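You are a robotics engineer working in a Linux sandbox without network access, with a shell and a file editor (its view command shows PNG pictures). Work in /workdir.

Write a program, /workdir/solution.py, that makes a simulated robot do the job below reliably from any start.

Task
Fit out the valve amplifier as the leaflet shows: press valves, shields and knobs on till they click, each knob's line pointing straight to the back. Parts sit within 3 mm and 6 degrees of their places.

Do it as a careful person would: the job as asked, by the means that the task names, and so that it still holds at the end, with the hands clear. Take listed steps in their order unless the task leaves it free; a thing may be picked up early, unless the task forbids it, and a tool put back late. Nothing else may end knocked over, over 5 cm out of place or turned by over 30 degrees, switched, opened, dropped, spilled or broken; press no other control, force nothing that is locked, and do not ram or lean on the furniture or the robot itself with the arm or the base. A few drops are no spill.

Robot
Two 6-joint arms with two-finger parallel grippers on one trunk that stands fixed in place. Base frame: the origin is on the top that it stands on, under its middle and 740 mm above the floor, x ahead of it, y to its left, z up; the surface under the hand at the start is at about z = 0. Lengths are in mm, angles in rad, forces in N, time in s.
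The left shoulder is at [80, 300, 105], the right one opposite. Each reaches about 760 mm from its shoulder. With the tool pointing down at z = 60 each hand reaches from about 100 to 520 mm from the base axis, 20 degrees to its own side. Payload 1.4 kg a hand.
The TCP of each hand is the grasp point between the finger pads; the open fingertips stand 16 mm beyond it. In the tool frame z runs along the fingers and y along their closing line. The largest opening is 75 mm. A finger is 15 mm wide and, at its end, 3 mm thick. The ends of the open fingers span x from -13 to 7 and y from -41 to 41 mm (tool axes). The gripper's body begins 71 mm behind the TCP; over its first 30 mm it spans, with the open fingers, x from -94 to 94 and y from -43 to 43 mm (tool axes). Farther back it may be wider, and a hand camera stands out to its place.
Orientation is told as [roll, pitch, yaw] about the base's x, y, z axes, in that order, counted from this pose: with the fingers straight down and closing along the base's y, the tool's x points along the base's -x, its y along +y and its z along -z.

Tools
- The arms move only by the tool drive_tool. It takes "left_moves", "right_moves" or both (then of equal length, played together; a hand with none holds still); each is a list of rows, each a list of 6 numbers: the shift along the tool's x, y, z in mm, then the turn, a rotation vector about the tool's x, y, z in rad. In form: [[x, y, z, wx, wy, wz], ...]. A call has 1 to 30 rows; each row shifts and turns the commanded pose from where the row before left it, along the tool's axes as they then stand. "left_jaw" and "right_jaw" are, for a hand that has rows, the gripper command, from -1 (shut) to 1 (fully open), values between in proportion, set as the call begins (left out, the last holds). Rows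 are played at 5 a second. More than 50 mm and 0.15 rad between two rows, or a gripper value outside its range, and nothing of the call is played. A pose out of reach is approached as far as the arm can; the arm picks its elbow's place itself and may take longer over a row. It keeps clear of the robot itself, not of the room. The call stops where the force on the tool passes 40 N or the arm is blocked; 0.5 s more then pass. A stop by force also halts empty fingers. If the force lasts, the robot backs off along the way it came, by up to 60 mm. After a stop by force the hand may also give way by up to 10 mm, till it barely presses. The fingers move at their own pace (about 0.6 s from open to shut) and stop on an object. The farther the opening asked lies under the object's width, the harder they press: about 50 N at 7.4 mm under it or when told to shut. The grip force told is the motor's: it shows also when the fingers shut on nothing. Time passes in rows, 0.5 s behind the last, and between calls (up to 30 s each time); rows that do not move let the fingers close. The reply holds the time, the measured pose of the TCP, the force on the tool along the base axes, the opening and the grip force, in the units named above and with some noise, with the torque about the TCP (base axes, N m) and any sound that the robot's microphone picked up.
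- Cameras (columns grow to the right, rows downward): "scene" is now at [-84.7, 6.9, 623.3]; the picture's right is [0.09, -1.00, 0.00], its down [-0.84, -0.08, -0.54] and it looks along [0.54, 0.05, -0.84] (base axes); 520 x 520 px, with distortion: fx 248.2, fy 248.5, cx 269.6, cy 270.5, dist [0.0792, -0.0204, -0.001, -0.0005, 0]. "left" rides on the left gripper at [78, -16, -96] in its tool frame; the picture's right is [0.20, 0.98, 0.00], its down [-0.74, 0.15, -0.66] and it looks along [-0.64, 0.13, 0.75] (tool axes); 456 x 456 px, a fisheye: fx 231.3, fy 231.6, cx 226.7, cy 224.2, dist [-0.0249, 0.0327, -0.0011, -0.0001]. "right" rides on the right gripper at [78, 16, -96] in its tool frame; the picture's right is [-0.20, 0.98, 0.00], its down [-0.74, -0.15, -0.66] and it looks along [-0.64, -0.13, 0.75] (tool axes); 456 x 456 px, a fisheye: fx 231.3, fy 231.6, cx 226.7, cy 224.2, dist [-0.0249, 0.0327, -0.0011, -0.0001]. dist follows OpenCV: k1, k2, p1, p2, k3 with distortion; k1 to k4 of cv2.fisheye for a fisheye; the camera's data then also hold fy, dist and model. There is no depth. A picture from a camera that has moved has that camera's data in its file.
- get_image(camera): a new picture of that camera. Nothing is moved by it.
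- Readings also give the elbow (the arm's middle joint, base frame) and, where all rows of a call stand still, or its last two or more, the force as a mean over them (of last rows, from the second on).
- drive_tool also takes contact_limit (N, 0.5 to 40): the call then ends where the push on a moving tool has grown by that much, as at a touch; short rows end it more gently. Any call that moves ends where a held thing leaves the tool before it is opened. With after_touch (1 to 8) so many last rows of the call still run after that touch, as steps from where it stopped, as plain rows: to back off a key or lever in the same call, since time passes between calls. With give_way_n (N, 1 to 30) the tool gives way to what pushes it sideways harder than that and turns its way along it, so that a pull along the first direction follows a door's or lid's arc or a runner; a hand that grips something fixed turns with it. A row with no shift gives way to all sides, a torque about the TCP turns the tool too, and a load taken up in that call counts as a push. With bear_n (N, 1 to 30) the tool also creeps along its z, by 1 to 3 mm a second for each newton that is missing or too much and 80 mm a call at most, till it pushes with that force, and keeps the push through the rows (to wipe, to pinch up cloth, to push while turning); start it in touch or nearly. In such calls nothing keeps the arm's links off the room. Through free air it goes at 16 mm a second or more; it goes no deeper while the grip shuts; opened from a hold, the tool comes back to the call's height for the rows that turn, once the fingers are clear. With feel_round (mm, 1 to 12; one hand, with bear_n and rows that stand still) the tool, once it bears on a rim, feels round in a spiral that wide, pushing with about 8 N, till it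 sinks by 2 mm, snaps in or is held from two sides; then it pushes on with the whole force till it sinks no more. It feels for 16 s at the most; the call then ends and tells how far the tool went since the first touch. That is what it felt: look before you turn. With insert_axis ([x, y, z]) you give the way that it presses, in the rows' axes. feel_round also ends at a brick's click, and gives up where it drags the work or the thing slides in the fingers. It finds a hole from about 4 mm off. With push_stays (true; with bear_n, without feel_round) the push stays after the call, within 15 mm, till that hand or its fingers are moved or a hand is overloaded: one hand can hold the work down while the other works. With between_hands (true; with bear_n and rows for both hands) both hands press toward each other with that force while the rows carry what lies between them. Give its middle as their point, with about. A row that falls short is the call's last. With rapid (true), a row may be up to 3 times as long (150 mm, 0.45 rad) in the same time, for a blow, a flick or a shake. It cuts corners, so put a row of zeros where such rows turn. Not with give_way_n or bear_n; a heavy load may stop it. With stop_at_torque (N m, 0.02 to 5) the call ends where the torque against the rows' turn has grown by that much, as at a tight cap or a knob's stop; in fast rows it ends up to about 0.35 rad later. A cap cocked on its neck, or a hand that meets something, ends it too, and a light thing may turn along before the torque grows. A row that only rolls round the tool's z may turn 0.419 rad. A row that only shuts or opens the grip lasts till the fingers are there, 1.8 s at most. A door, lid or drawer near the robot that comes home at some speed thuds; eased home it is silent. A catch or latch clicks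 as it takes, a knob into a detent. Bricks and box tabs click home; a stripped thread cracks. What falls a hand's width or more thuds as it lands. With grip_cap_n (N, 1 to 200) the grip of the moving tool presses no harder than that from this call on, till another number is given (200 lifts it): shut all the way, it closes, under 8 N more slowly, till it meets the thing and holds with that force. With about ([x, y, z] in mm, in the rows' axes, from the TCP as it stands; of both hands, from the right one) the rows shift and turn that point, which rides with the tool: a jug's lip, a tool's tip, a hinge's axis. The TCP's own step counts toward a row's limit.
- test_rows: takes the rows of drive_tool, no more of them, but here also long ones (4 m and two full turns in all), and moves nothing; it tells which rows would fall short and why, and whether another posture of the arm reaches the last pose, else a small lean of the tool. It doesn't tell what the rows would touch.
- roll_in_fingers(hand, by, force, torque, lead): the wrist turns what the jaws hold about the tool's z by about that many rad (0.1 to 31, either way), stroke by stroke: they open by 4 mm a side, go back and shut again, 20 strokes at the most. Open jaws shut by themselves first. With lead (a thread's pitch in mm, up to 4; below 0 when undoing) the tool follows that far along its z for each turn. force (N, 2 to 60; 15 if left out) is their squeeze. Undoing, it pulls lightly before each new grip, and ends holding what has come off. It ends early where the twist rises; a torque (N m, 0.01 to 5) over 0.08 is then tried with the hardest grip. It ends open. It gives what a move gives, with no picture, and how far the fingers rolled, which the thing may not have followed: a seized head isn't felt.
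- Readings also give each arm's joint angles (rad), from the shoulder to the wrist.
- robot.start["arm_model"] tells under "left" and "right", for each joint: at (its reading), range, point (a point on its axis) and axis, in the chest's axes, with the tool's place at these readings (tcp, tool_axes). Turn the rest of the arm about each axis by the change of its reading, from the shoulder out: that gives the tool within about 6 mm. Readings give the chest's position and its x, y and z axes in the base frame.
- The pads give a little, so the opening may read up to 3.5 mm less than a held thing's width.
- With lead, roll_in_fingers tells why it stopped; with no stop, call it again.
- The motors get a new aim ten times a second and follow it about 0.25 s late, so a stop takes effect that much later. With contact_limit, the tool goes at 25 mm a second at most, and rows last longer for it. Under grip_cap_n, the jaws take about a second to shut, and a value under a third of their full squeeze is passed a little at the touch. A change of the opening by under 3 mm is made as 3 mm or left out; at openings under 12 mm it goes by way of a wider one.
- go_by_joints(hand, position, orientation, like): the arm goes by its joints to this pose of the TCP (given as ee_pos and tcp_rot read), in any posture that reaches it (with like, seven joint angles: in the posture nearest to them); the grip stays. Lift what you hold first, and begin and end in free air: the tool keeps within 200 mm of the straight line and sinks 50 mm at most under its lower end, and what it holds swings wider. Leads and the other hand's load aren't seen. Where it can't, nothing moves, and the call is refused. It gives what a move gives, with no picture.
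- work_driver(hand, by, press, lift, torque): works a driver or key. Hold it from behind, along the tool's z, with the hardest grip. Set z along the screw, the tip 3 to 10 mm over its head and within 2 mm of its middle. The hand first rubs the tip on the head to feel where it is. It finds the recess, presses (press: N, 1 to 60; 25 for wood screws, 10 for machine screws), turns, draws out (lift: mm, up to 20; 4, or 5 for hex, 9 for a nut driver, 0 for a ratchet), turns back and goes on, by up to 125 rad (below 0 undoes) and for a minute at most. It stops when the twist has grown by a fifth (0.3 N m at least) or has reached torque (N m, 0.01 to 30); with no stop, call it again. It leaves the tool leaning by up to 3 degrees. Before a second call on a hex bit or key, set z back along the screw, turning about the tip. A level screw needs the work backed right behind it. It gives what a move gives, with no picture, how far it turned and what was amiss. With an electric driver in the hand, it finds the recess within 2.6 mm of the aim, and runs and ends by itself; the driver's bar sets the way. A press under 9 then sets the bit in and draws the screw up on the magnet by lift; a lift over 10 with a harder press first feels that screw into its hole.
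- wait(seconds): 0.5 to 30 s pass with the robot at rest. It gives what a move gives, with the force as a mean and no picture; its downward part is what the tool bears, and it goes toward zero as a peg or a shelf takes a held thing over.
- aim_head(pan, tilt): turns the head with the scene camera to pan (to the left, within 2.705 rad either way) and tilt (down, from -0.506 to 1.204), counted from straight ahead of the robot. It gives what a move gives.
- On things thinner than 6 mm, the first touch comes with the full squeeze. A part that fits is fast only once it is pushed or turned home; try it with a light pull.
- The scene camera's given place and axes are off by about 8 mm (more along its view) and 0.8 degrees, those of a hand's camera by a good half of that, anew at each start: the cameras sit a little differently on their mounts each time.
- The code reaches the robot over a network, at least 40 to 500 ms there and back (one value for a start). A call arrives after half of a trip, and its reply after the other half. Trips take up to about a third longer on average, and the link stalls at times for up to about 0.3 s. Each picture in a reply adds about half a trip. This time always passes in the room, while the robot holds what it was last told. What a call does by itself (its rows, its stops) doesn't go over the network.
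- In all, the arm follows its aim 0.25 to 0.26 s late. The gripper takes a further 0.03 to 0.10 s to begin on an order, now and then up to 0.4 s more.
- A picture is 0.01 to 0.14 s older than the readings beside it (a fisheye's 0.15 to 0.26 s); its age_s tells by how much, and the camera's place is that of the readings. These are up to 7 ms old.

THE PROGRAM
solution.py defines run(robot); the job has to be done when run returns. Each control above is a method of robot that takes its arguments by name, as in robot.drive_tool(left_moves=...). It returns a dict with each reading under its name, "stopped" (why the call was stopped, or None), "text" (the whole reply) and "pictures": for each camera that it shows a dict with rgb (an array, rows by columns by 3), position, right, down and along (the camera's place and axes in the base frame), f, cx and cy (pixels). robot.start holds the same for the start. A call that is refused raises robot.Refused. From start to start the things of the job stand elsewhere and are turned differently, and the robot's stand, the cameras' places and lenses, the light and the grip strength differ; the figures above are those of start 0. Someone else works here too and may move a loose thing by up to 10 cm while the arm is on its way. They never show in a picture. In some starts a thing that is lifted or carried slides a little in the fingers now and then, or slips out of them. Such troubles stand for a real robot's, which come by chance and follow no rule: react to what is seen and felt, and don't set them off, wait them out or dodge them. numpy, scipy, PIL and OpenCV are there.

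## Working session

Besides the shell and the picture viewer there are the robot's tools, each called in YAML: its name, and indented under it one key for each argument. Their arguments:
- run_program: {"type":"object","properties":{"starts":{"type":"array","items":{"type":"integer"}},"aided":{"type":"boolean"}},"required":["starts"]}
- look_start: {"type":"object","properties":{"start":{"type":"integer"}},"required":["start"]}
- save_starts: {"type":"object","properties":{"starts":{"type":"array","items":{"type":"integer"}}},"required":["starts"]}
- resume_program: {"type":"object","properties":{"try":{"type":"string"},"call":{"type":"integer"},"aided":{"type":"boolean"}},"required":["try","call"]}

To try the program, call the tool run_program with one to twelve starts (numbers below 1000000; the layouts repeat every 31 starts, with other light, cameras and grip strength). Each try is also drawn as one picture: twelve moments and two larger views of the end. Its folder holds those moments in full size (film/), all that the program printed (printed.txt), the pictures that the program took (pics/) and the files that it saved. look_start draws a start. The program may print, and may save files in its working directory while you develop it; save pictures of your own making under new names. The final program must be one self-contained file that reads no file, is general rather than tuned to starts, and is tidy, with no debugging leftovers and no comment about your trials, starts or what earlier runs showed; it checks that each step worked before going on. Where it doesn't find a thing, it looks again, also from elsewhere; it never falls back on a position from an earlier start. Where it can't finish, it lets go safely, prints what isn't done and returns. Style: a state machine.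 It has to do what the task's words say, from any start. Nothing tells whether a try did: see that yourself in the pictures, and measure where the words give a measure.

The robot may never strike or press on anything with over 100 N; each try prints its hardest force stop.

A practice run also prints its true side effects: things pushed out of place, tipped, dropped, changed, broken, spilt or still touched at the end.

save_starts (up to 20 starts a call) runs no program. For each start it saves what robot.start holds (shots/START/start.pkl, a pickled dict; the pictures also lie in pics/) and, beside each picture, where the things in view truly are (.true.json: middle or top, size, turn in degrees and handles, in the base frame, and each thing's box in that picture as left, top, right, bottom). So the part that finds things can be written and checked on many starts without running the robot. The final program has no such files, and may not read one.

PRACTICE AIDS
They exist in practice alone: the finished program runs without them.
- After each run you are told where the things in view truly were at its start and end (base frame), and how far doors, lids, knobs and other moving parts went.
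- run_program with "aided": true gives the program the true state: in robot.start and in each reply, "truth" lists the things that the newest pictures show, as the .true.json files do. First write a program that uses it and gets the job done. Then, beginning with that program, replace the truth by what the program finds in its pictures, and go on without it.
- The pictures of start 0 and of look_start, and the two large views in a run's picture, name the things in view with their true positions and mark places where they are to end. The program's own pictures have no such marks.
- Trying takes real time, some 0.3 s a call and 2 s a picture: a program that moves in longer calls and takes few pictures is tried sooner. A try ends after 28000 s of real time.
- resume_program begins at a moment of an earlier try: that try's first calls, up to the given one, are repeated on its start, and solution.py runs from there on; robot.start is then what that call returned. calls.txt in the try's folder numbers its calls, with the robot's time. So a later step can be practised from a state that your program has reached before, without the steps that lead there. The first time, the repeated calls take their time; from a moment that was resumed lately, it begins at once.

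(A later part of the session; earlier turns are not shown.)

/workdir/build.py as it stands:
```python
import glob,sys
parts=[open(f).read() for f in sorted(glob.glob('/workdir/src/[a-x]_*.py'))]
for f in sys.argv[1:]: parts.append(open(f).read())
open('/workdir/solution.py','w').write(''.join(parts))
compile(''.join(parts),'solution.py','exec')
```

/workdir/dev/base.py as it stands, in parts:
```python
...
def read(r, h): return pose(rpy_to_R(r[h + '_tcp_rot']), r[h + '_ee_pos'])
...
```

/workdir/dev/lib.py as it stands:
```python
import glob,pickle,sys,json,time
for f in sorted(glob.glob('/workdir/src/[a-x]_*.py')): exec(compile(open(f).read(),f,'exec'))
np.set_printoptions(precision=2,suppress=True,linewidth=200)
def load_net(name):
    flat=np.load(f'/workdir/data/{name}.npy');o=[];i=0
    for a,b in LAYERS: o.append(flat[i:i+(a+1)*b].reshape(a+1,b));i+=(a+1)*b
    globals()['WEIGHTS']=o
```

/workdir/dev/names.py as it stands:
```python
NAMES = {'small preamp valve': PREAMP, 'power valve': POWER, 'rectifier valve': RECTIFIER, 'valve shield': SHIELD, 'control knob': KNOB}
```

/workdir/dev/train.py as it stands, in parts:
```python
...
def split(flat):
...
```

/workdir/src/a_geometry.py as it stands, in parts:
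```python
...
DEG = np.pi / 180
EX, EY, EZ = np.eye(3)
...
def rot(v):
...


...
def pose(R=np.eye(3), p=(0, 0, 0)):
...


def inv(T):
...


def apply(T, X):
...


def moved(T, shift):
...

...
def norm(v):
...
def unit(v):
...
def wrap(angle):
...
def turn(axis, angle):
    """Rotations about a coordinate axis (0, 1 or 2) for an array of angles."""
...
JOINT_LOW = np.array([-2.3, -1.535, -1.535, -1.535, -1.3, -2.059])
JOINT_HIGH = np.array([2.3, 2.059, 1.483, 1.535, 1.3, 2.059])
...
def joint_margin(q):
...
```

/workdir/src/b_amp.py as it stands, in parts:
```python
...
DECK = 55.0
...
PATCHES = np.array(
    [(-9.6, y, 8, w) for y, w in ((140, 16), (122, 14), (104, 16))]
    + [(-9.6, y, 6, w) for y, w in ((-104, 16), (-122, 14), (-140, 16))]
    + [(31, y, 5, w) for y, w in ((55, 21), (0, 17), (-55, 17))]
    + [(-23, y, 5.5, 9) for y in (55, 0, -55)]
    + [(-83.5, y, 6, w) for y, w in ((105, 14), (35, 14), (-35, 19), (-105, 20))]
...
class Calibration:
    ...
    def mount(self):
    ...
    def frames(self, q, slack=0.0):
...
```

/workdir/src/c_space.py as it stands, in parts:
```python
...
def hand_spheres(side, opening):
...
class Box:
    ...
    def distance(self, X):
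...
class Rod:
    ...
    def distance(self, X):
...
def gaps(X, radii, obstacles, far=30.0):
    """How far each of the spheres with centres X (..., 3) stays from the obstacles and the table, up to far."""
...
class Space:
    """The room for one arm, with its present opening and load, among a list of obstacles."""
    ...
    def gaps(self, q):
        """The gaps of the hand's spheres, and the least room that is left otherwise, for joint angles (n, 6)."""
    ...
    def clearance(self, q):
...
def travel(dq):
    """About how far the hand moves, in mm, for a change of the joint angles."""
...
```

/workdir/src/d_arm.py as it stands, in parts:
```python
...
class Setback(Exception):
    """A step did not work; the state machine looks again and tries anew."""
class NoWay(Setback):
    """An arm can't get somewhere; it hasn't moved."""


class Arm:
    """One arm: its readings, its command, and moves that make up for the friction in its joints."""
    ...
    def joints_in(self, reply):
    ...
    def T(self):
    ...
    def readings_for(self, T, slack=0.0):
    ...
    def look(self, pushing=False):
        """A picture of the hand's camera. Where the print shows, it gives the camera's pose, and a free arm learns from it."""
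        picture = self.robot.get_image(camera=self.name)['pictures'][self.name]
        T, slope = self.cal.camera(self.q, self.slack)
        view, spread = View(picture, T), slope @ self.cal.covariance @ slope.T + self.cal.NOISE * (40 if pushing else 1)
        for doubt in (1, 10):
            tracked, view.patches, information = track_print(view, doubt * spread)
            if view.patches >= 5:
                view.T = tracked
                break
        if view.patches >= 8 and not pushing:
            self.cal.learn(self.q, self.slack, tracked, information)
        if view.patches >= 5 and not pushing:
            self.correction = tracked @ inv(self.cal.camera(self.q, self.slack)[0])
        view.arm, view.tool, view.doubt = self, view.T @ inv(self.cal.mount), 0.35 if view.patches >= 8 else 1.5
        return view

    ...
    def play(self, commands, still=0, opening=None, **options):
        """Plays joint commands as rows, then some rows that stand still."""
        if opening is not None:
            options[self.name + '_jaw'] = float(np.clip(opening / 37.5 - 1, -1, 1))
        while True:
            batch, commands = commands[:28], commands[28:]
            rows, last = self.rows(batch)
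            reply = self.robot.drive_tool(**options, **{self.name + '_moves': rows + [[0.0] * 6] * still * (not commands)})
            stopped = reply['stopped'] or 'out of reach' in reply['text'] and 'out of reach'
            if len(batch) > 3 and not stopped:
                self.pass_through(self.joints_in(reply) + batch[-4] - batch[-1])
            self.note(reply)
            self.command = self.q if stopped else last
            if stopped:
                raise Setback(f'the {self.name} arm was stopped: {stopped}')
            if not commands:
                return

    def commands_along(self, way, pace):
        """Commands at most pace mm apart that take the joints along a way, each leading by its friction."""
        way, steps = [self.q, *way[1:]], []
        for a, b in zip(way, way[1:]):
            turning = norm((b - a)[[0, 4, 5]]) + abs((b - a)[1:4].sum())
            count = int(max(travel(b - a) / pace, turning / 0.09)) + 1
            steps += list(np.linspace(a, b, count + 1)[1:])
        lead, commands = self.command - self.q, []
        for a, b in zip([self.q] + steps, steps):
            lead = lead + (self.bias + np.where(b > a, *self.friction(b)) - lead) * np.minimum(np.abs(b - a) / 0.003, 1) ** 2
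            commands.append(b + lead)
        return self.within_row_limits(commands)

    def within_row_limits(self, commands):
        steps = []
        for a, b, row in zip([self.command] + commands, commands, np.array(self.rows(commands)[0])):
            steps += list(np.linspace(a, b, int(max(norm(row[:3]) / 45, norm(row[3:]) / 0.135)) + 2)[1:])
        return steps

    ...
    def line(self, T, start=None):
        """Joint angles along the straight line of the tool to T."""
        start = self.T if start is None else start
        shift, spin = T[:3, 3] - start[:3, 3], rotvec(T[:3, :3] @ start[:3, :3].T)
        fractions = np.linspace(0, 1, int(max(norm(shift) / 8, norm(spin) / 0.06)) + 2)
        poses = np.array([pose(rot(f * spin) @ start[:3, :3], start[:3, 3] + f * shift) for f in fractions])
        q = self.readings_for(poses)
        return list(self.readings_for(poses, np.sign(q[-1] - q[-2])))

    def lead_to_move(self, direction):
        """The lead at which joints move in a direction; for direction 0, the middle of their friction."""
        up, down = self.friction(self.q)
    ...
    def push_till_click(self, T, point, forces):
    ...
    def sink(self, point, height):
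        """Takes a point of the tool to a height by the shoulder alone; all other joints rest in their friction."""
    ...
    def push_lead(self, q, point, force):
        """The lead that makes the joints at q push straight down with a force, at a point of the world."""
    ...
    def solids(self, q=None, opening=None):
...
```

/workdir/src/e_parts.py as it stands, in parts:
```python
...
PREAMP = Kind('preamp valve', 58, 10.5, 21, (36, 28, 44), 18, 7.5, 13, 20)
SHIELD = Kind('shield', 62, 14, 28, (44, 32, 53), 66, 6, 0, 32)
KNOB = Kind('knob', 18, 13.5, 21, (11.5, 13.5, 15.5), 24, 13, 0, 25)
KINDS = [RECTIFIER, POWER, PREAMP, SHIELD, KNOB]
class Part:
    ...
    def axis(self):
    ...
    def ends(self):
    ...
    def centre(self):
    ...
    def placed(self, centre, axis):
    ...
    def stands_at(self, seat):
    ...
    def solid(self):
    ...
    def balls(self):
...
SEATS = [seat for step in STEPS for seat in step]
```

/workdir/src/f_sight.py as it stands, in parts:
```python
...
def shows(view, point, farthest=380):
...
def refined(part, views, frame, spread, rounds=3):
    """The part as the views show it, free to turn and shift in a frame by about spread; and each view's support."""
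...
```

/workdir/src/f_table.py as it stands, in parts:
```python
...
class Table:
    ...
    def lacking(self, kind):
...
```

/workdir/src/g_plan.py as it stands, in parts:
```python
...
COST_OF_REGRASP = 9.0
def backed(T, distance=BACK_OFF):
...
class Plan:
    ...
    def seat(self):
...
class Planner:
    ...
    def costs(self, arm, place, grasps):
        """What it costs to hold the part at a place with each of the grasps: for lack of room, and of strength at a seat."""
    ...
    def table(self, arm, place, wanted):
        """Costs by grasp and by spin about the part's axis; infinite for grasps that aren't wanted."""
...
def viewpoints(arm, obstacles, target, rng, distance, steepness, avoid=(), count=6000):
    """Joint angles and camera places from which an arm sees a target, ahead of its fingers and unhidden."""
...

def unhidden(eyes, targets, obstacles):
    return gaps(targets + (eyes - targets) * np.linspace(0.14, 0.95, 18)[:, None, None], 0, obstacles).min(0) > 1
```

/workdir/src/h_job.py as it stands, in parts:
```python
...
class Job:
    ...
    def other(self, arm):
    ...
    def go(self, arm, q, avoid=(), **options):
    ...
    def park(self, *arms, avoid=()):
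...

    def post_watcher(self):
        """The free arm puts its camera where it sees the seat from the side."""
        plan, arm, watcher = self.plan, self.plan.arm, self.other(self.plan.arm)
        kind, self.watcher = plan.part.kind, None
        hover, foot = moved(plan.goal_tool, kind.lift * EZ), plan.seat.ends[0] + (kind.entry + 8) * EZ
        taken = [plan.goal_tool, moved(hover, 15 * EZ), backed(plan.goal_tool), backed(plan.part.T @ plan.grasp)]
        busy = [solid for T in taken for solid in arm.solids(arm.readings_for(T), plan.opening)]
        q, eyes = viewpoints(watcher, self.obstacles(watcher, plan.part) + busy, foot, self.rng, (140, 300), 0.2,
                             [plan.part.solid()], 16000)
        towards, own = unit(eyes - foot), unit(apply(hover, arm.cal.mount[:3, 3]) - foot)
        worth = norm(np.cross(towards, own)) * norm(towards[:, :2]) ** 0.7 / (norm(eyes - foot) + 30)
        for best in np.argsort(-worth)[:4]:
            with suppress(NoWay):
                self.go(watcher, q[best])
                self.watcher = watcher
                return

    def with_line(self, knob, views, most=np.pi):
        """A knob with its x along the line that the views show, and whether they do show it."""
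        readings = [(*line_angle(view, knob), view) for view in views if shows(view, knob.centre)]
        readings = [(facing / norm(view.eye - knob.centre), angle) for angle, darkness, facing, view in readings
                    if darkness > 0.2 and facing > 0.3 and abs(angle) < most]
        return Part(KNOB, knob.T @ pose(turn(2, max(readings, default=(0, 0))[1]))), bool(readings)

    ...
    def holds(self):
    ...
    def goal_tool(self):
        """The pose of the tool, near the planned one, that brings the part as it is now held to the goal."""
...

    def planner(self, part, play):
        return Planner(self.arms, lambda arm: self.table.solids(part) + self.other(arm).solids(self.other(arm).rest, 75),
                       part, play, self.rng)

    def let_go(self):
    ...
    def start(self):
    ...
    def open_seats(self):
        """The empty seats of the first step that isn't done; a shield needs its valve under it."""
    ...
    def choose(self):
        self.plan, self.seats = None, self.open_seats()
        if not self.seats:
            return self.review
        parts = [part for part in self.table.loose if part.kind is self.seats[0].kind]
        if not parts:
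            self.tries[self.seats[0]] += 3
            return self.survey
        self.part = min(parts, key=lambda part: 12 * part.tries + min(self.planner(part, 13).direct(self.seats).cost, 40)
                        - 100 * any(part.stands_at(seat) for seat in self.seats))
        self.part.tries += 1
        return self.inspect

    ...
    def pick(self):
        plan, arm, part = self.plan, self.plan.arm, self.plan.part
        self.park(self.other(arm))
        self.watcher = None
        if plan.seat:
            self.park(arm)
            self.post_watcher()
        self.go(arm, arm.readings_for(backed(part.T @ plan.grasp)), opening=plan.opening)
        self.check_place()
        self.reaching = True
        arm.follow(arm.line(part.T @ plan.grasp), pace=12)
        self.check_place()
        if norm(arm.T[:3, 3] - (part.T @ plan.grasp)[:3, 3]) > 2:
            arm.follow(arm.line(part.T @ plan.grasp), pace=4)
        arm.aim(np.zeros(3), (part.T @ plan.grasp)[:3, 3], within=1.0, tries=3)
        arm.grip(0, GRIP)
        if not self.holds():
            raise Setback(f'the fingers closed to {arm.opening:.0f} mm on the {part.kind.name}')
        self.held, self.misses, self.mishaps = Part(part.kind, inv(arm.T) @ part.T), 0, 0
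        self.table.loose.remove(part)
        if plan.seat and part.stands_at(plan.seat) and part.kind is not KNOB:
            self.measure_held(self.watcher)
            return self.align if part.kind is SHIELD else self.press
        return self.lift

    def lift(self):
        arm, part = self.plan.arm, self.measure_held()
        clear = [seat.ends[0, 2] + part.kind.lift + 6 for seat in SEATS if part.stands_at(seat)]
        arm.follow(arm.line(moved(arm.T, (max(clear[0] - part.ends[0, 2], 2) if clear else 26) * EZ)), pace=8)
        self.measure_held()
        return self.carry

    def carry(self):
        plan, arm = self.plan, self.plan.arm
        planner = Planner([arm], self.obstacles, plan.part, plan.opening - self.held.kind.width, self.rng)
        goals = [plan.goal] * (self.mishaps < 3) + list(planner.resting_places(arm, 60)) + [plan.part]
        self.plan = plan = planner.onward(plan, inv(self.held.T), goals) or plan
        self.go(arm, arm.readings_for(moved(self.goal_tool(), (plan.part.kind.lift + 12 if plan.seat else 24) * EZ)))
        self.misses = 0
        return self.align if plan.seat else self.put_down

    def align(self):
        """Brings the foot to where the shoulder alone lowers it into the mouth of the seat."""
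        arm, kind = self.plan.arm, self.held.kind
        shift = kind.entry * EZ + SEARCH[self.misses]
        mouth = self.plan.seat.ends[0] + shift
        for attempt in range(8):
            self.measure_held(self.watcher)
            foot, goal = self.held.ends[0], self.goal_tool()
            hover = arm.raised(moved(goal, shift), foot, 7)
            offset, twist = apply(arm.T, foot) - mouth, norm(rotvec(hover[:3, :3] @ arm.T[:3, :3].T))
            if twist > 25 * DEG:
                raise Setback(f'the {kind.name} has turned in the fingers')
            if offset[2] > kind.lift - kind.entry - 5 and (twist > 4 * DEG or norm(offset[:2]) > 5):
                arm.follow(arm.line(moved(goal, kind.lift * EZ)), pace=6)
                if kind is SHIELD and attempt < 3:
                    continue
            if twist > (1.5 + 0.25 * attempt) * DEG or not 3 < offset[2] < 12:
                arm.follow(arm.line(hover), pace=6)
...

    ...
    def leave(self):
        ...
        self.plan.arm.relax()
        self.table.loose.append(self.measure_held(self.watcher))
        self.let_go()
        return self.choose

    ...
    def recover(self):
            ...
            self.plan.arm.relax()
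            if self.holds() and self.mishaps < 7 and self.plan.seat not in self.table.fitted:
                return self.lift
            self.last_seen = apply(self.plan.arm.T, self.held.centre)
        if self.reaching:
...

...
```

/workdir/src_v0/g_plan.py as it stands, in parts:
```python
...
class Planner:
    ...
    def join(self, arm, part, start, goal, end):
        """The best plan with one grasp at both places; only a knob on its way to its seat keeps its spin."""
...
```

```bash
cd /workdir; cp -r src src_v1; python3 - <<'E'
import re
def sub(f,a,b,n=1):
    s=open(f).read();assert a in s,(f,a);open(f,'w').write(s.replace(a,b,n))
f='src/d_arm.py'
sub(f,"""    def within_row_limits(self, commands):
        steps = []
""","""    def within_limits(self, commands):
        \"\"\"The commands, kept inside the joints' ranges and split into steps that a row can take.\"\"\"
        commands, steps = list(np.clip(commands, JOINT_LOW + 0.02, JOINT_HIGH - 0.02)), []
""")
s=open(f).read().replace('within_row_limits','within_limits');open(f,'w').write(s)
sub(f,"""        q = self.readings_for(poses)
        return list(self.readings_for(poses, np.sign(q[-1] - q[-2])))
""","""        q = self.readings_for(poses)
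        if joint_margin(q).min() < -0.15:
            raise NoWay(f'the {self.name} arm does not reach that far')
        return list(self.readings_for(poses, np.sign(q[-1] - q[-2])))
""")
f='src/g_plan.py'
sub(f,"""            costs[room > 0] += np.where(limit < least, np.inf, COST_OF_REGRASP * (limit < self.kind.snap)) \\
                + 8 * np.abs(arm.push_lead(q, foot, self.kind.snap)[:, 4:]).sum(1).clip(max=0.2)
""","""            leads = np.abs(arm.push_lead(q, foot, self.kind.snap)[:, 3:]).clip(max=0.25)
            costs[room > 0] += np.where(limit < least, np.inf, COST_OF_REGRASP * (limit < self.kind.snap + 2)) \\
                + 8 * leads.sum(1) + 10 * (0.3 - joint_margin(q)).clip(0)
""")
sub(f,"""def unhidden(eyes, targets, obstacles):
    return gaps(targets + (eyes - targets) * np.linspace(0.14, 0.95, 18)[:, None, None], 0, obstacles).min(0) > 1
""","""def unhidden(eyes, targets, obstacles, nearest=0.14):
    return gaps(targets + (eyes - targets) * np.geomspace(nearest, 0.95, 20)[:, None, None], 0, obstacles).min(0) > 1
""")
f='src/h_job.py'
s=open(f).read();a=s.index('    def post_watcher');b=s.index('    def with_line')
s=s[:a]+'''    def watching_places(self):
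        """Joint angles from which the free arm's camera sees the held part over its seat, the best first."""
        plan, arm, watcher = self.plan, self.plan.arm, self.other(self.plan.arm)
        kind, foot = self.held.kind, plan.seat.ends[0] + (self.held.kind.entry + 7) * EZ
        low = moved(self.goal_tool(), (kind.entry + 7) * EZ)
        hand = arm.solids(arm.readings_for(low))
        taken = [solid for T in (self.goal_tool(), backed(low)) for solid in arm.solids(arm.readings_for(T), plan.opening)]
        q, eyes = viewpoints(watcher, self.table.solids(), foot, self.rng, (140, 280), 0.25, arm.solids() + taken, 16000)
        if not len(q):
            return q
        around = [solid for solid in self.table.solids() if solid.distance(foot) > 2] + hand
        shown = sum(share * unhidden(eyes, foot + height * kind.length * EZ, around, 0.06)
                    for height, share in ((0.05, 3), (0.3, 2), (0.6, 1), (0.9, 1)))
        lettering = sum(unhidden(eyes, np.array([x, y, DECK + 3]), around) for x, y, _, _ in PATCHES[::2])
        towards, own = unit(eyes - foot), unit(apply(low, arm.cal.mount[:3, 3]) - foot)
        worth = (shown + 0.5) * lettering.clip(max=9) * norm(np.cross(towards, own)) * \\
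            np.sqrt(norm(towards[:, :2]) * towards[:, 2].clip(max=0.55)) / (norm(eyes - foot) + 30)
        return q[np.argsort(-worth)]

    def post_watcher(self):
        watcher, self.watcher = self.other(self.plan.arm), None
        for q in self.watching_places()[:4]:
            with suppress(NoWay):
                self.go(watcher, q)
                self.watcher = watcher
                return

'''+s[b:]
open(f,'w').write(s)
sub(f,"""        self.park(self.other(arm))
        self.watcher = None
        if plan.seat:
            self.park(arm)
            self.post_watcher()
""","""        self.park(self.other(arm))
""")
sub(f,"""        if plan.seat and part.stands_at(plan.seat) and part.kind is not KNOB:
            self.measure_held(self.watcher)
            return self.align if part.kind is SHIELD else self.press
        return self.lift
""","""        if plan.seat and part.stands_at(plan.seat) and part.kind is not KNOB:
            self.post_watcher()
            self.measure_held(self.watcher)
            return self.align if part.kind is SHIELD else self.press
        return self.lift
""")
sub(f,"""        arm, part = self.plan.arm, self.measure_held()
        clear =""","""        arm, part = self.plan.arm, self.measure_held()
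        self.park(self.other(arm))
        clear =""")
sub(f,"""        self.misses = 0
        return self.align if plan.seat else self.put_down
""","""        if not plan.seat:
            return self.put_down
        self.misses = 0
        self.post_watcher()
        return self.align
""")
sub(f,"""            if twist > 25 * DEG:
                raise""","""            if twist > (10 if self.over_valve() else 25) * DEG or joint_margin(arm.readings_for(goal)) < 0.03:
                raise""")
sub(f,"""    def planner(self, part, play):""","""    def over_valve(self):
        \"\"\"Whether the hand holds a shield that has begun to go down over its valve.\"\"\"
        part = Part(self.held.kind, self.plan.arm.T @ self.held.T)
        return part.kind is SHIELD and any(seat.kind is PREAMP and norm((part.ends[0] - seat.ends[0])[:2]) < 9 and
                                           part.ends[0, 2] < seat.ends[1, 2] - 12 for seat in self.table.fitted)

    def planner(self, part, play):""")
sub(f,"""            if self.holds() and self.mishaps < 7 and self.plan.seat not in self.table.fitted:
                return self.lift
""","""            if self.holds() and self.mishaps < 5 and self.plan.seat not in self.table.fitted:
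                return self.leave if self.plan.seat and self.over_valve() else self.lift
""")
sub(f,"""        self.table.loose.append(self.measure_held(self.watcher))
        self.let_go()
""","""        seat = self.plan.seat
        self.table.loose.append(Part(seat.kind, moved(seat.T, 5 * EZ)))
        self.let_go()
""")
sub(f,"""        self.plan, self.seats = None, self.open_seats()
""","""        self.plan, self.watcher, self.seats = None, None, self.open_seats()
""")
E
cat > dev/spy.py <<'E'


import pickle, time, traceback
np.set_printoptions(precision=1, suppress=True, linewidth=200)
_print = print
def print(*a, end='\n'):
    with open('notes.txt', 'a') as f: f.write(' '.join(map(str, a)) + end)
class Enough(Exception): pass
MINUTES, CALLS = 45, 2600
class Spy(Job):
    def __init__(s, robot):
        super().__init__(robot); s.file = open('log.pkl', 'wb'); s.tag = ''; s.last = {}; s.now = 0; s.f = 0; s.calls = 0; s.t0 = time.time(); s.n = 0; s.truths = []
        s.rng = np.random.default_rng(int(abs(robot.start['pictures']['scene']['position'][0]) * 1000))
        get, drive, look, push = robot.get_image, robot.drive_tool, Arm.look, Arm.push
        def get_image(camera): s.calls += 1; s.last = get(camera=camera); return s.last
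        def drive_tool(**k):
            s.calls += 1
            if s.calls > CALLS or time.time() - s.t0 > 60 * MINUTES: raise Enough
            r = drive(**k); s.now = r['time_s']; heard = [l[7:] for l in r['text'].split('\n') if l.startswith('heard') and l[7:] != 'snap']
            if r['stopped'] or 'out of reach' in r['text']:
                a = s.arms['right_moves' in k]
                print(f'\n  !! {s.tag} t={s.now} #{s.n}', a.name, 'q', np.round(a.joints_in(r), 2).tolist(), 'F', r[a.name + '_ft_force'], 'f', round(s.f), '|', ' / '.join(l for l in r['text'].split('\n') if not l.startswith(('left_', 'right_', 'chest', 'head', 'time', 'stops so')) and 'joints allow' not in l)[:200].replace('the commanded pose is now the measured one', ''))
            elif heard: print(f' HEARD({heard[0]} {s.tag} #{s.n})', end='')
            return r
        def look_(a, pushing=False):
            v = look(a, pushing); s.log(v, pushing); return v
        def push_(a, T, p, f):
            s.f = f; push(a, T, p, f)
            if a.clicked: print(f' SNAP {f:.0f}', end='')
        robot.get_image, robot.drive_tool, Arm.look, Arm.push = get_image, drive_tool, look_, push_
        for name in 'start calibrate survey choose inspect make_plan pick lift carry align press retry release leave put_down review recover'.split():
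            def state(name=name, f=getattr(s, name)):
                s.tag = name; r = f(); getattr(s, 'after_' + name, lambda: 0)(); return r
            state.__name__ = name; setattr(s, name, state)
    def after_start(s):
        w = s.arms[0].root @ inv(s.arms[0].cal.base); s.amp = np.round((w[:3, 3] - [35, 0, 0]) / 50) * 50 + [35, 0, 0]
    def log(s, v, pushing):
        v.truth = [t for t in s.last.get('truth', []) if t['name'] in NAMES]; s.n += 1
        s.truths = v.truth + s.truths[:600]; o = s.other(v.arm)
        pic = dict(s.last['pictures'][v.arm.name]); rgb = pic.pop('rgb')
        jpg = cv2.imencode('.jpg', np.asarray(rgb), [cv2.IMWRITE_JPEG_QUALITY, 95, cv2.IMWRITE_JPEG_SAMPLING_FACTOR, cv2.IMWRITE_JPEG_SAMPLING_FACTOR_444])[1].tobytes()
        pickle.dump(dict(pic=pic, jpg=jpg, T=v.T, tool=v.tool, cam=v.arm.name, tag=s.tag, truth=s.last.get('truth', []), patches=v.patches, amp=s.amp, q=v.arm.q, pushing=pushing, time=s.now, opening=v.arm.opening, spread=getattr(v, 'spread', None),
            others=np.concatenate([np.column_stack([c.points, c.radii * f]) for c, f in zip(o.solids(), (.8, .8, .8, .8, 1))]).astype('f'), loose=[(KINDS.index(p.kind), p.T) for p in s.table.loose],
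            held=(s.held.kind.name, s.held.T, s.plan.arm.name, s.plan.arm.T) if s.held else None), s.file); s.file.flush()
    def error(s, p, n=40):
        L = [t for t in s.truths[:n] if NAMES[t['name']] is p.kind]
        if not L: return np.zeros(3), '?'
        D = [norm(t['centre'] - s.amp - p.centre) for t in L]; t = L[next(i for i, d in enumerate(D) if d < min(D) + 12)]; d = p.centre - t['centre'] + s.amp
        return d, f"[{d[0]:.1f} {d[1]:.1f} {d[2]:.1f}] t{p.tilt / DEG:.0f}/{t['tilt']}" + (f" y{wrap(np.arctan2(p.T[1, 0], p.T[0, 0]) - (t['yaw'] + 90) * DEG) / DEG:.0f}" if p.kind is KNOB else '')
    def after_survey(s):
        print(f'\nSURVEY t={s.now:.0f} found', len(s.table.loose), 'lacking', [s.table.lacking(k) for k in KINDS], [(p.kind.name, p.centre.round(), s.error(p, 600)[1]) for p in s.table.loose if norm(s.error(p, 600)[0]) > 4], end='')
    def after_inspect(s): print(f'\n#{s.n}', s.part.kind.name[:6], s.part.centre.round().astype(int).tolist(), s.error(s.part)[1], end='')
    def after_make_plan(s):
        p = s.plan; g = p.grasp; print(f' {p.arm.name[0]}{p.cost:.0f}@{np.arctan2(-g[2, 0], -g[2, 2]) / DEG:.0f}', 'seat' if p.seat else f'rest{p.goal.tilt / DEG:.0f}', end='')
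    def after_carry(s): print('' if s.watcher else ' NOWATCH' if s.plan.seat else ' toRest', end='')
    def measure_held(s, *a, **k):
        old = s.held; s.seen = s.measure(*a, **k); d = norm(old.ends - s.held.ends).max()
        if d > 4: print(f' (shift {d:.0f} {s.tag})', end='')
        return s.seen
    def measure(s, *a, **k): return super().measure_held(*a, **k)
    def after_align(s): print(' | al', s.error(s.seen)[1], end='')
    def after_retry(s): print(' RETRY', end='')
    def after_leave(s): print(' LEFT', end='')
    def after_put_down(s): s.plan.arm.look(); print(' PUT', s.error(s.table.loose[-1])[1], end='')
    def after_release(s): print(' =>', s.error(s.plan.seat, 14)[1], end='')
    def after_review(s): print(f'\nREVIEW t={s.now:.0f}', [s.error(p, 60)[1] for p in s.table.fitted if p.kind is KNOB or norm(s.error(p, 60)[0]) > 1.8])
def run(robot):
    s = Spy(robot)
    try: s.run()
    except Enough: print('\nENOUGH fitted', len(s.table.fitted))
    except Exception: print(traceback.format_exc()); _print('CRASH')
    print(f'calls {s.calls} pictures {s.n} minutes {(time.time() - s.t0) / 60:.0f} cpu {time.process_time():.0f}')
E
cat > dev/collect.py <<'E'
THETA = np.arange(720) * .5 * DEG; AXES = np.stack([np.sin(THETA), 0 * THETA, np.cos(THETA)], 1)
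ROUNDS, LEAVE, DROP, RANDOM = 5, .25, 0., 1.
class Spy(Spy):
    def truth_near(s, kind, c, views, most):
        for v in views[::-1]:
            L = [t for t in v.truth if NAMES[t['name']] is kind and norm(t['centre'] - s.amp - c) < most]
            if L: return min(L, key=lambda t: norm(t['centre'] - s.amp - c))
    def from_truth(s, t, views, guess=None):
        k = NAMES[t['name']]; c = t['centre'] - s.amp; tilt = t['tilt'] * DEG; yaw = (t['yaw'] + 90) * DEG
        if t['tilt'] <= 6: return Part(k, pose(turn(2, yaw), c - k.length / 2 * EZ))
        flat = abs(t['tilt'] - 90) < 5; best = None
        near = sorted((v for v in views if shows(v, c)), key=lambda v: norm(v.eye - c))[:4]
        for az in (yaw + np.pi / 2 * np.arange(4)) if flat else np.arange(8) * np.pi / 4:
            p, sup = refined(Part(k, pose(turn(2, yaw))).placed(c, turn(2, az) @ turn(1, tilt) @ EZ), near, pose(p=c), (.1, .1, 20, .5, .5, .5), 2)
            if best is None or sup.sum() > best[0]: best = sup.sum(), p, az
        az = np.arctan2(best[1].axis[1], best[1].axis[0]); a = turn(2, best[2] if flat and abs(wrap(az - best[2])) < .2 else az) @ turn(1, tilt) @ EZ
        side = turn(2, yaw) @ EY; x = unit(np.cross(side, a)); x = x if x @ turn(2, yaw) @ EX > 0 else -x
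        return Part(k, pose(np.column_stack([x, np.cross(a, x), a]), c - k.length / 2 * a))
    def after_start(s):
        super().after_start(); T = s.table; T.finds_in = lambda v: []
        def find_parts(finds, views):
            for v in views[::-1]:
                for t in v.truth:
                    k = NAMES[t['name']]
                    if T.lacking(k) and not any(p.kind is k and norm(p.centre - t['centre'] + s.amp) < 14 for p in T.loose + T.fitted): T.loose.append(s.from_truth(t, views))
        def any_way_up(part, views):
            t = s.truth_near(part.kind, part.centre, views, 18)
            return (s.from_truth(t, views), np.ones(4)) if t else (part, np.zeros(4))
        T.find_parts, T.any_way_up = find_parts, any_way_up
    def with_line(s, knob, views, most=0):
        t = s.truth_near(KNOB, knob.centre, views, 12)
        if t and knob.tilt < 60 * DEG:
            x = unit(np.cross(turn(2, (t['yaw'] + 90) * DEG) @ EY, knob.axis)); return Part(KNOB, pose(np.column_stack([x, np.cross(knob.axis, x), knob.axis]), knob.ends[0])), True
        return knob, False
    def check_place(s):
        p = s.plan.part; t = s.truth_near(p.kind, p.centre, [s.plan.arm.look()], 150); s.odds = None
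        if t and norm(t['centre'] - s.amp - p.centre) > 3: raise Setback('moved')
    def verify(s, seat, views):
        t = s.truth_near(seat.kind, seat.centre, views, 25)
        if t and norm(t['centre'] - s.amp - seat.centre) > 4: print(' NOT HOME'); s.table.fitted.remove(seat); s.table.loose.append(s.from_truth(t, views))
    def measure(s, watcher=None, pushing=False, **k):
        views = [s.plan.arm.look(pushing)] + ([watcher.look()] if watcher else [])
        if not s.holds(): raise Setback('slipped')
        tool, held = views[0].tool, s.held; t = s.truth_near(held.kind, apply(tool, held.centre), views, 30)
        if t:
            if s.odds is None: s.odds = np.exp(-np.square(wrap(THETA - np.arctan2(held.axis[0], held.axis[2])) / DEG) / 2) + 1e-9; s.run_n = 0
            c = apply(inv(tool), t['centre'] - s.amp); moved_ = norm((c - held.centre)[::2]) > 1.1; s.run_n = 1 if moved_ else min(s.run_n + 1, 4); g = np.arange(-360, 360) * .5
            kernel = (g == 0) + .03 * np.exp(-np.abs(g) / .5) + (.02 if moved_ else 3e-4) * np.exp(-np.abs(g) / 6) + 1e-9
            s.odds = np.fft.irfft(np.fft.rfft(s.odds) * np.fft.rfft(np.fft.ifftshift(kernel))).clip(1e-14) * (np.exp(-np.square((np.arccos((AXES @ tool[2, :3]).clip(-1, 1)) / DEG - t['tilt']) / .6) / 2) + 1e-10); s.odds /= s.odds.sum()
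            held = held.placed(held.centre + (c - held.centre) / s.run_n, AXES[s.odds.argmax()])
        part = Part(held.kind, tool @ held.T)
        if part.kind is KNOB: part, s.line_read = s.with_line(part, views)
        s.held = Part(part.kind, inv(tool) @ part.T)
        if s.tag == 'press': print(' foot', part.ends[0] - s.plan.seat.ends[0], end='')
        return part
    def choose(s):
        for k in KINDS:
            if not hasattr(k, 'base'): k.base = k.costs
            phi = np.arctan2(-k.grasps[:, 2, 0], -k.grasps[:, 2, 2]); k.costs = k.base * (1 - .7 * RANDOM) + RANDOM * (s.rng.uniform(0, 2.5, len(k.base)) + 6 * np.abs(phi - s.rng.uniform(-.2, .8)).clip(max=.8))
        return super().choose()
    def pick(s):
        r = super().pick(); s.shown = False; return r
    def carry(s):
        if s.plan.seat and not s.shown: s.shown = True; s.tag = 'show'; s.show(); s.tag = 'carry'
        return super().carry()
    def show(s):
        arm, rng, k = s.plan.arm, s.rng, s.held.kind; w = s.other(arm); done = 0
        for _ in range(300):
            if done == ROUNDS: break
            free = [x for x in SEATS if x.kind is k and x not in s.table.fitted]; r = rng.random()
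            at = free[rng.integers(len(free))].ends[0] + rng.normal(size=3) * [5, 5, 0] + (k.lift - 4 + abs(rng.normal()) * 12) * EZ if r < .55 else np.array([rng.uniform(-90, 60), rng.uniform(-110, 110), DECK + rng.uniform(14, 60)])
            R = rot(rng.normal(size=3) * [1, 1, 0] * rng.choice([.08, .25])) @ turn(2, rng.normal() * .5) @ s.goal_tool()[:3, :3]; q = arm.readings_for(pose(R, at - R @ s.held.ends[0]))
            if Space(arm, s.table.solids(), None, s.held.balls()).clearance(q[None])[0] < 4: continue
            with suppress(NoWay):
                if Space(arm, w.solids(), None, s.held.balls()).clearance(q[None])[0] < 4 or min(o.distance(apply(arm.cal.frames(q)[6], hand_spheres(arm.side, 30)[:, :3])).min() for o in w.solids()) < 45: s.park(w)
                done += 1; s.go(arm, q); c = apply(arm.T, s.held.ends[0]) + 8 * EZ
                Q, eyes = viewpoints(w, s.table.solids(), c, rng, (130, 260), .25, arm.solids(), 8000)
                if len(Q): s.go(w, Q[(travel(Q - w.q) / 600 + norm(eyes - c) / 70 + 2 * rng.random(len(Q))).argmin()])
                s.measure_held(w)
        s.park(w)
    def press(s):
        if s.rng.random() < LEAVE and s.held.kind is not KNOB and not s.plan.part.stands_at(s.plan.seat):
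            arm, k, foot = s.plan.arm, s.held.kind, s.held.ends[0]; rim = s.plan.seat.ends[0, 2] + k.entry; arm.clicked = False
            arm.sink(foot, rim - 3); arm.push_till_click(s.goal_tool(), foot, (4, 8))
            if arm.clicked: return s.release
            return s.leave if s.measure_held(s.watcher, True).ends[0, 2] < rim - 2 or k is SHIELD else s.retry
        return super().press()
E
python3 - <<'E'
def sub(f,a,b,n=1):
    s=open(f).read();assert a in s,(f,a);open(f,'w').write(s.replace(a,b,n))
# keep the covariance of each view's pose
sub('/workdir/src/d_arm.py',"""        view.arm, view.tool, view.doubt =""","""        view.spread = np.linalg.inv(np.linalg.inv(doubt * spread) + information) if view.patches >= 5 else spread
        view.arm, view.tool, view.doubt =""")
E
sed -i 's/^MINUTES, CALLS = .*/MINUTES, CALLS = 32, 2600/' dev/spy.py; python3 build.py dev/names.py dev/spy.py dev/collect.py
```

```text
(no output)
```

```bash
cd /workdir; sed -i 's/^MINUTES, CALLS = .*/MINUTES, CALLS = 8, 2600/' dev/spy.py; python3 build.py dev/names.py dev/spy.py dev/collect.py
```

```text
(no output)
```

run_program:
  starts: [41]
  aided: true

```text
start 41: the program ran to its end; ended at 970 s after 546 calls; force stops 0; side effects: va power is still touched; picture: runs/021_start41/film.png
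truly, at the start (base frame, mm): small preamp valve middle [257.0, 307.0, 39.0], turned -90.0 degrees; small preamp valve middle [257.0, 245.0, 39.0], turned -90.0 degrees; small preamp valve middle [131.0, 302.0, 10.0], turned -169.0 degrees; valve shield middle [335.0, -278.0, 23.0], turned -84.0 degrees; valve shield middle [327.0, -345.0, 40.0], turned -90.0 degrees; valve shield middle [374.0, -398.0, 21.0], turned -58.0 degrees; power valve middle [327.0, 245.0, 53.0], turned -90.0 degrees; power valve middle [199.0, 257.0, 22.0], turned -173.0 degrees; rectifier valve middle [327.0, 307.0, 55.0], turned -90.0 degrees; control knob middle [255.0, -276.0, 18.0], turned -90.0 degrees; control knob middle [280.0, -322.0, 18.0], turned -61.0 degrees; control knob middle [255.0, -368.0, 18.0], turned -90.0 degrees; valve board middle [285.0, 245.0, 11.0], turned -90.0 degrees; knob board middle [285.0, -345.0, 5.0], turned -90.0 degrees; red patch plug middle [444.0, -465.0, 7.0], turned -90.0 degrees; red patch lead middle [329.0, -485.0, 3.0]
truly, at the end (base frame, mm): small preamp valve middle [257.0, 245.0, 39.0], turned -90.0 degrees; valve shield middle [335.0, -278.0, 23.0], turned -84.0 degrees; valve shield middle [327.0, -345.0, 40.0], turned -90.0 degrees; valve shield middle [374.0, -398.0, 21.0], turned -58.0 degrees; power valve middle [333.0, -101.0, 134.0], turned 170.0 degrees; power valve middle [194.0, 289.0, 22.0], turned 90.0 degrees; rectifier valve middle [342.0, 5.0, 100.0], turned 152.0 degrees; control knob middle [255.0, -276.0, 18.0], turned -90.0 degrees; control knob middle [280.0, -322.0, 18.0], turned -61.0 degrees; control knob middle [255.0, -368.0, 18.0], turned -90.0 degrees; control knob middle [169.0, -372.0, 9.0], turned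 59.0 degrees; valve amplifier chassis middle [285.0, -50.0, 56.0], turned -90.0 degrees; knob board middle [285.0, -345.0, 5.0], turned -90.0 degrees; red patch lead middle [329.0, -485.0, 3.0]; amplifier leaflet middle [595.0, -50.0, 133.0], turned -90.0 degrees; red patch plug middle [444.0, -465.0, 7.0], turned -90.0 degrees
```

```bash
cd /workdir; cat runs/021_start41/notes.txt
```

```text
  !! survey t=400.2 #60 right q [0.46, -0.66, 0.69, 1.43, 0.62, -0.88] F [0.3, 1.7, 2.8] f 0 | right hand out of reach, approached as far as the arm can: row 14 (row 14: the arm would meet the robot's body; short by 3.0 mm and 0.017 rad)
Setback in survey: the right arm was stopped: out of reach

SURVEY t=709 found 13 lacking [0, 0, 0, 0, 0] []
#119 rectif [42, 357, 55] [0.0 0.0 0.0] t0/0 l7@15 seat | al [-0.2 0.1 -0.1] t1/1 foot [0.8 0.7 5.4] SNAP 22 => [-1.0 0.0 0.0] t0/1
#145 power  [42, 295, 53] [0.0 0.0 0.0] t0/0 l10@23 seat
ENOUGH fitted 1
calls 384 pictures 153 minutes 8 cpu 37
```

```bash
cd /workdir; python3 - <<'E'
def sub(f,a,b,n=1):
    s=open(f).read();assert a in s,(f,a);open(f,'w').write(s.replace(a,b,n))
f='src/d_arm.py'
sub(f,'''"""An arm can't get somewhere; it hasn't moved."""''','''"""An arm can't get somewhere; it has touched nothing."""''')
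sub(f,"""                raise Setback(f'the {self.name} arm was stopped: {stopped}')""","""                raise (Setback if reply['stopped'] else NoWay)(f'the {self.name} arm was stopped: {stopped}')""")
E
cat > dev/pack.py <<'E'
# moves run logs to data/ and drops the runs' pictures
import sys,os,shutil
for d in sys.argv[1:]:
    if os.path.exists(d+'/log.pkl'): shutil.move(d+'/log.pkl','data/'+os.path.basename(d.rstrip('/'))+'.log')
    shutil.rmtree(d+'/pics',ignore_errors=True)
E
cat >> dev/lib.py <<'E'
def read_log(f):
    if f.endswith('.pkl'): return pickle.load(open(f,'rb'))
    L=[]
    with open(f,'rb') as h:
        while True:
            try: L.append(pickle.load(h))
            except Exception: return L
E
python3 dev/pack.py runs/021*; rm -rf runs/01[0-9]*/pics runs/00*/pics;  sed -i 's/^MINUTES, CALLS = .*/MINUTES, CALLS = 42, 2800/' dev/spy.py; python3 build.py dev/names.py dev/spy.py dev/collect.py
```

```text
(no output)
```

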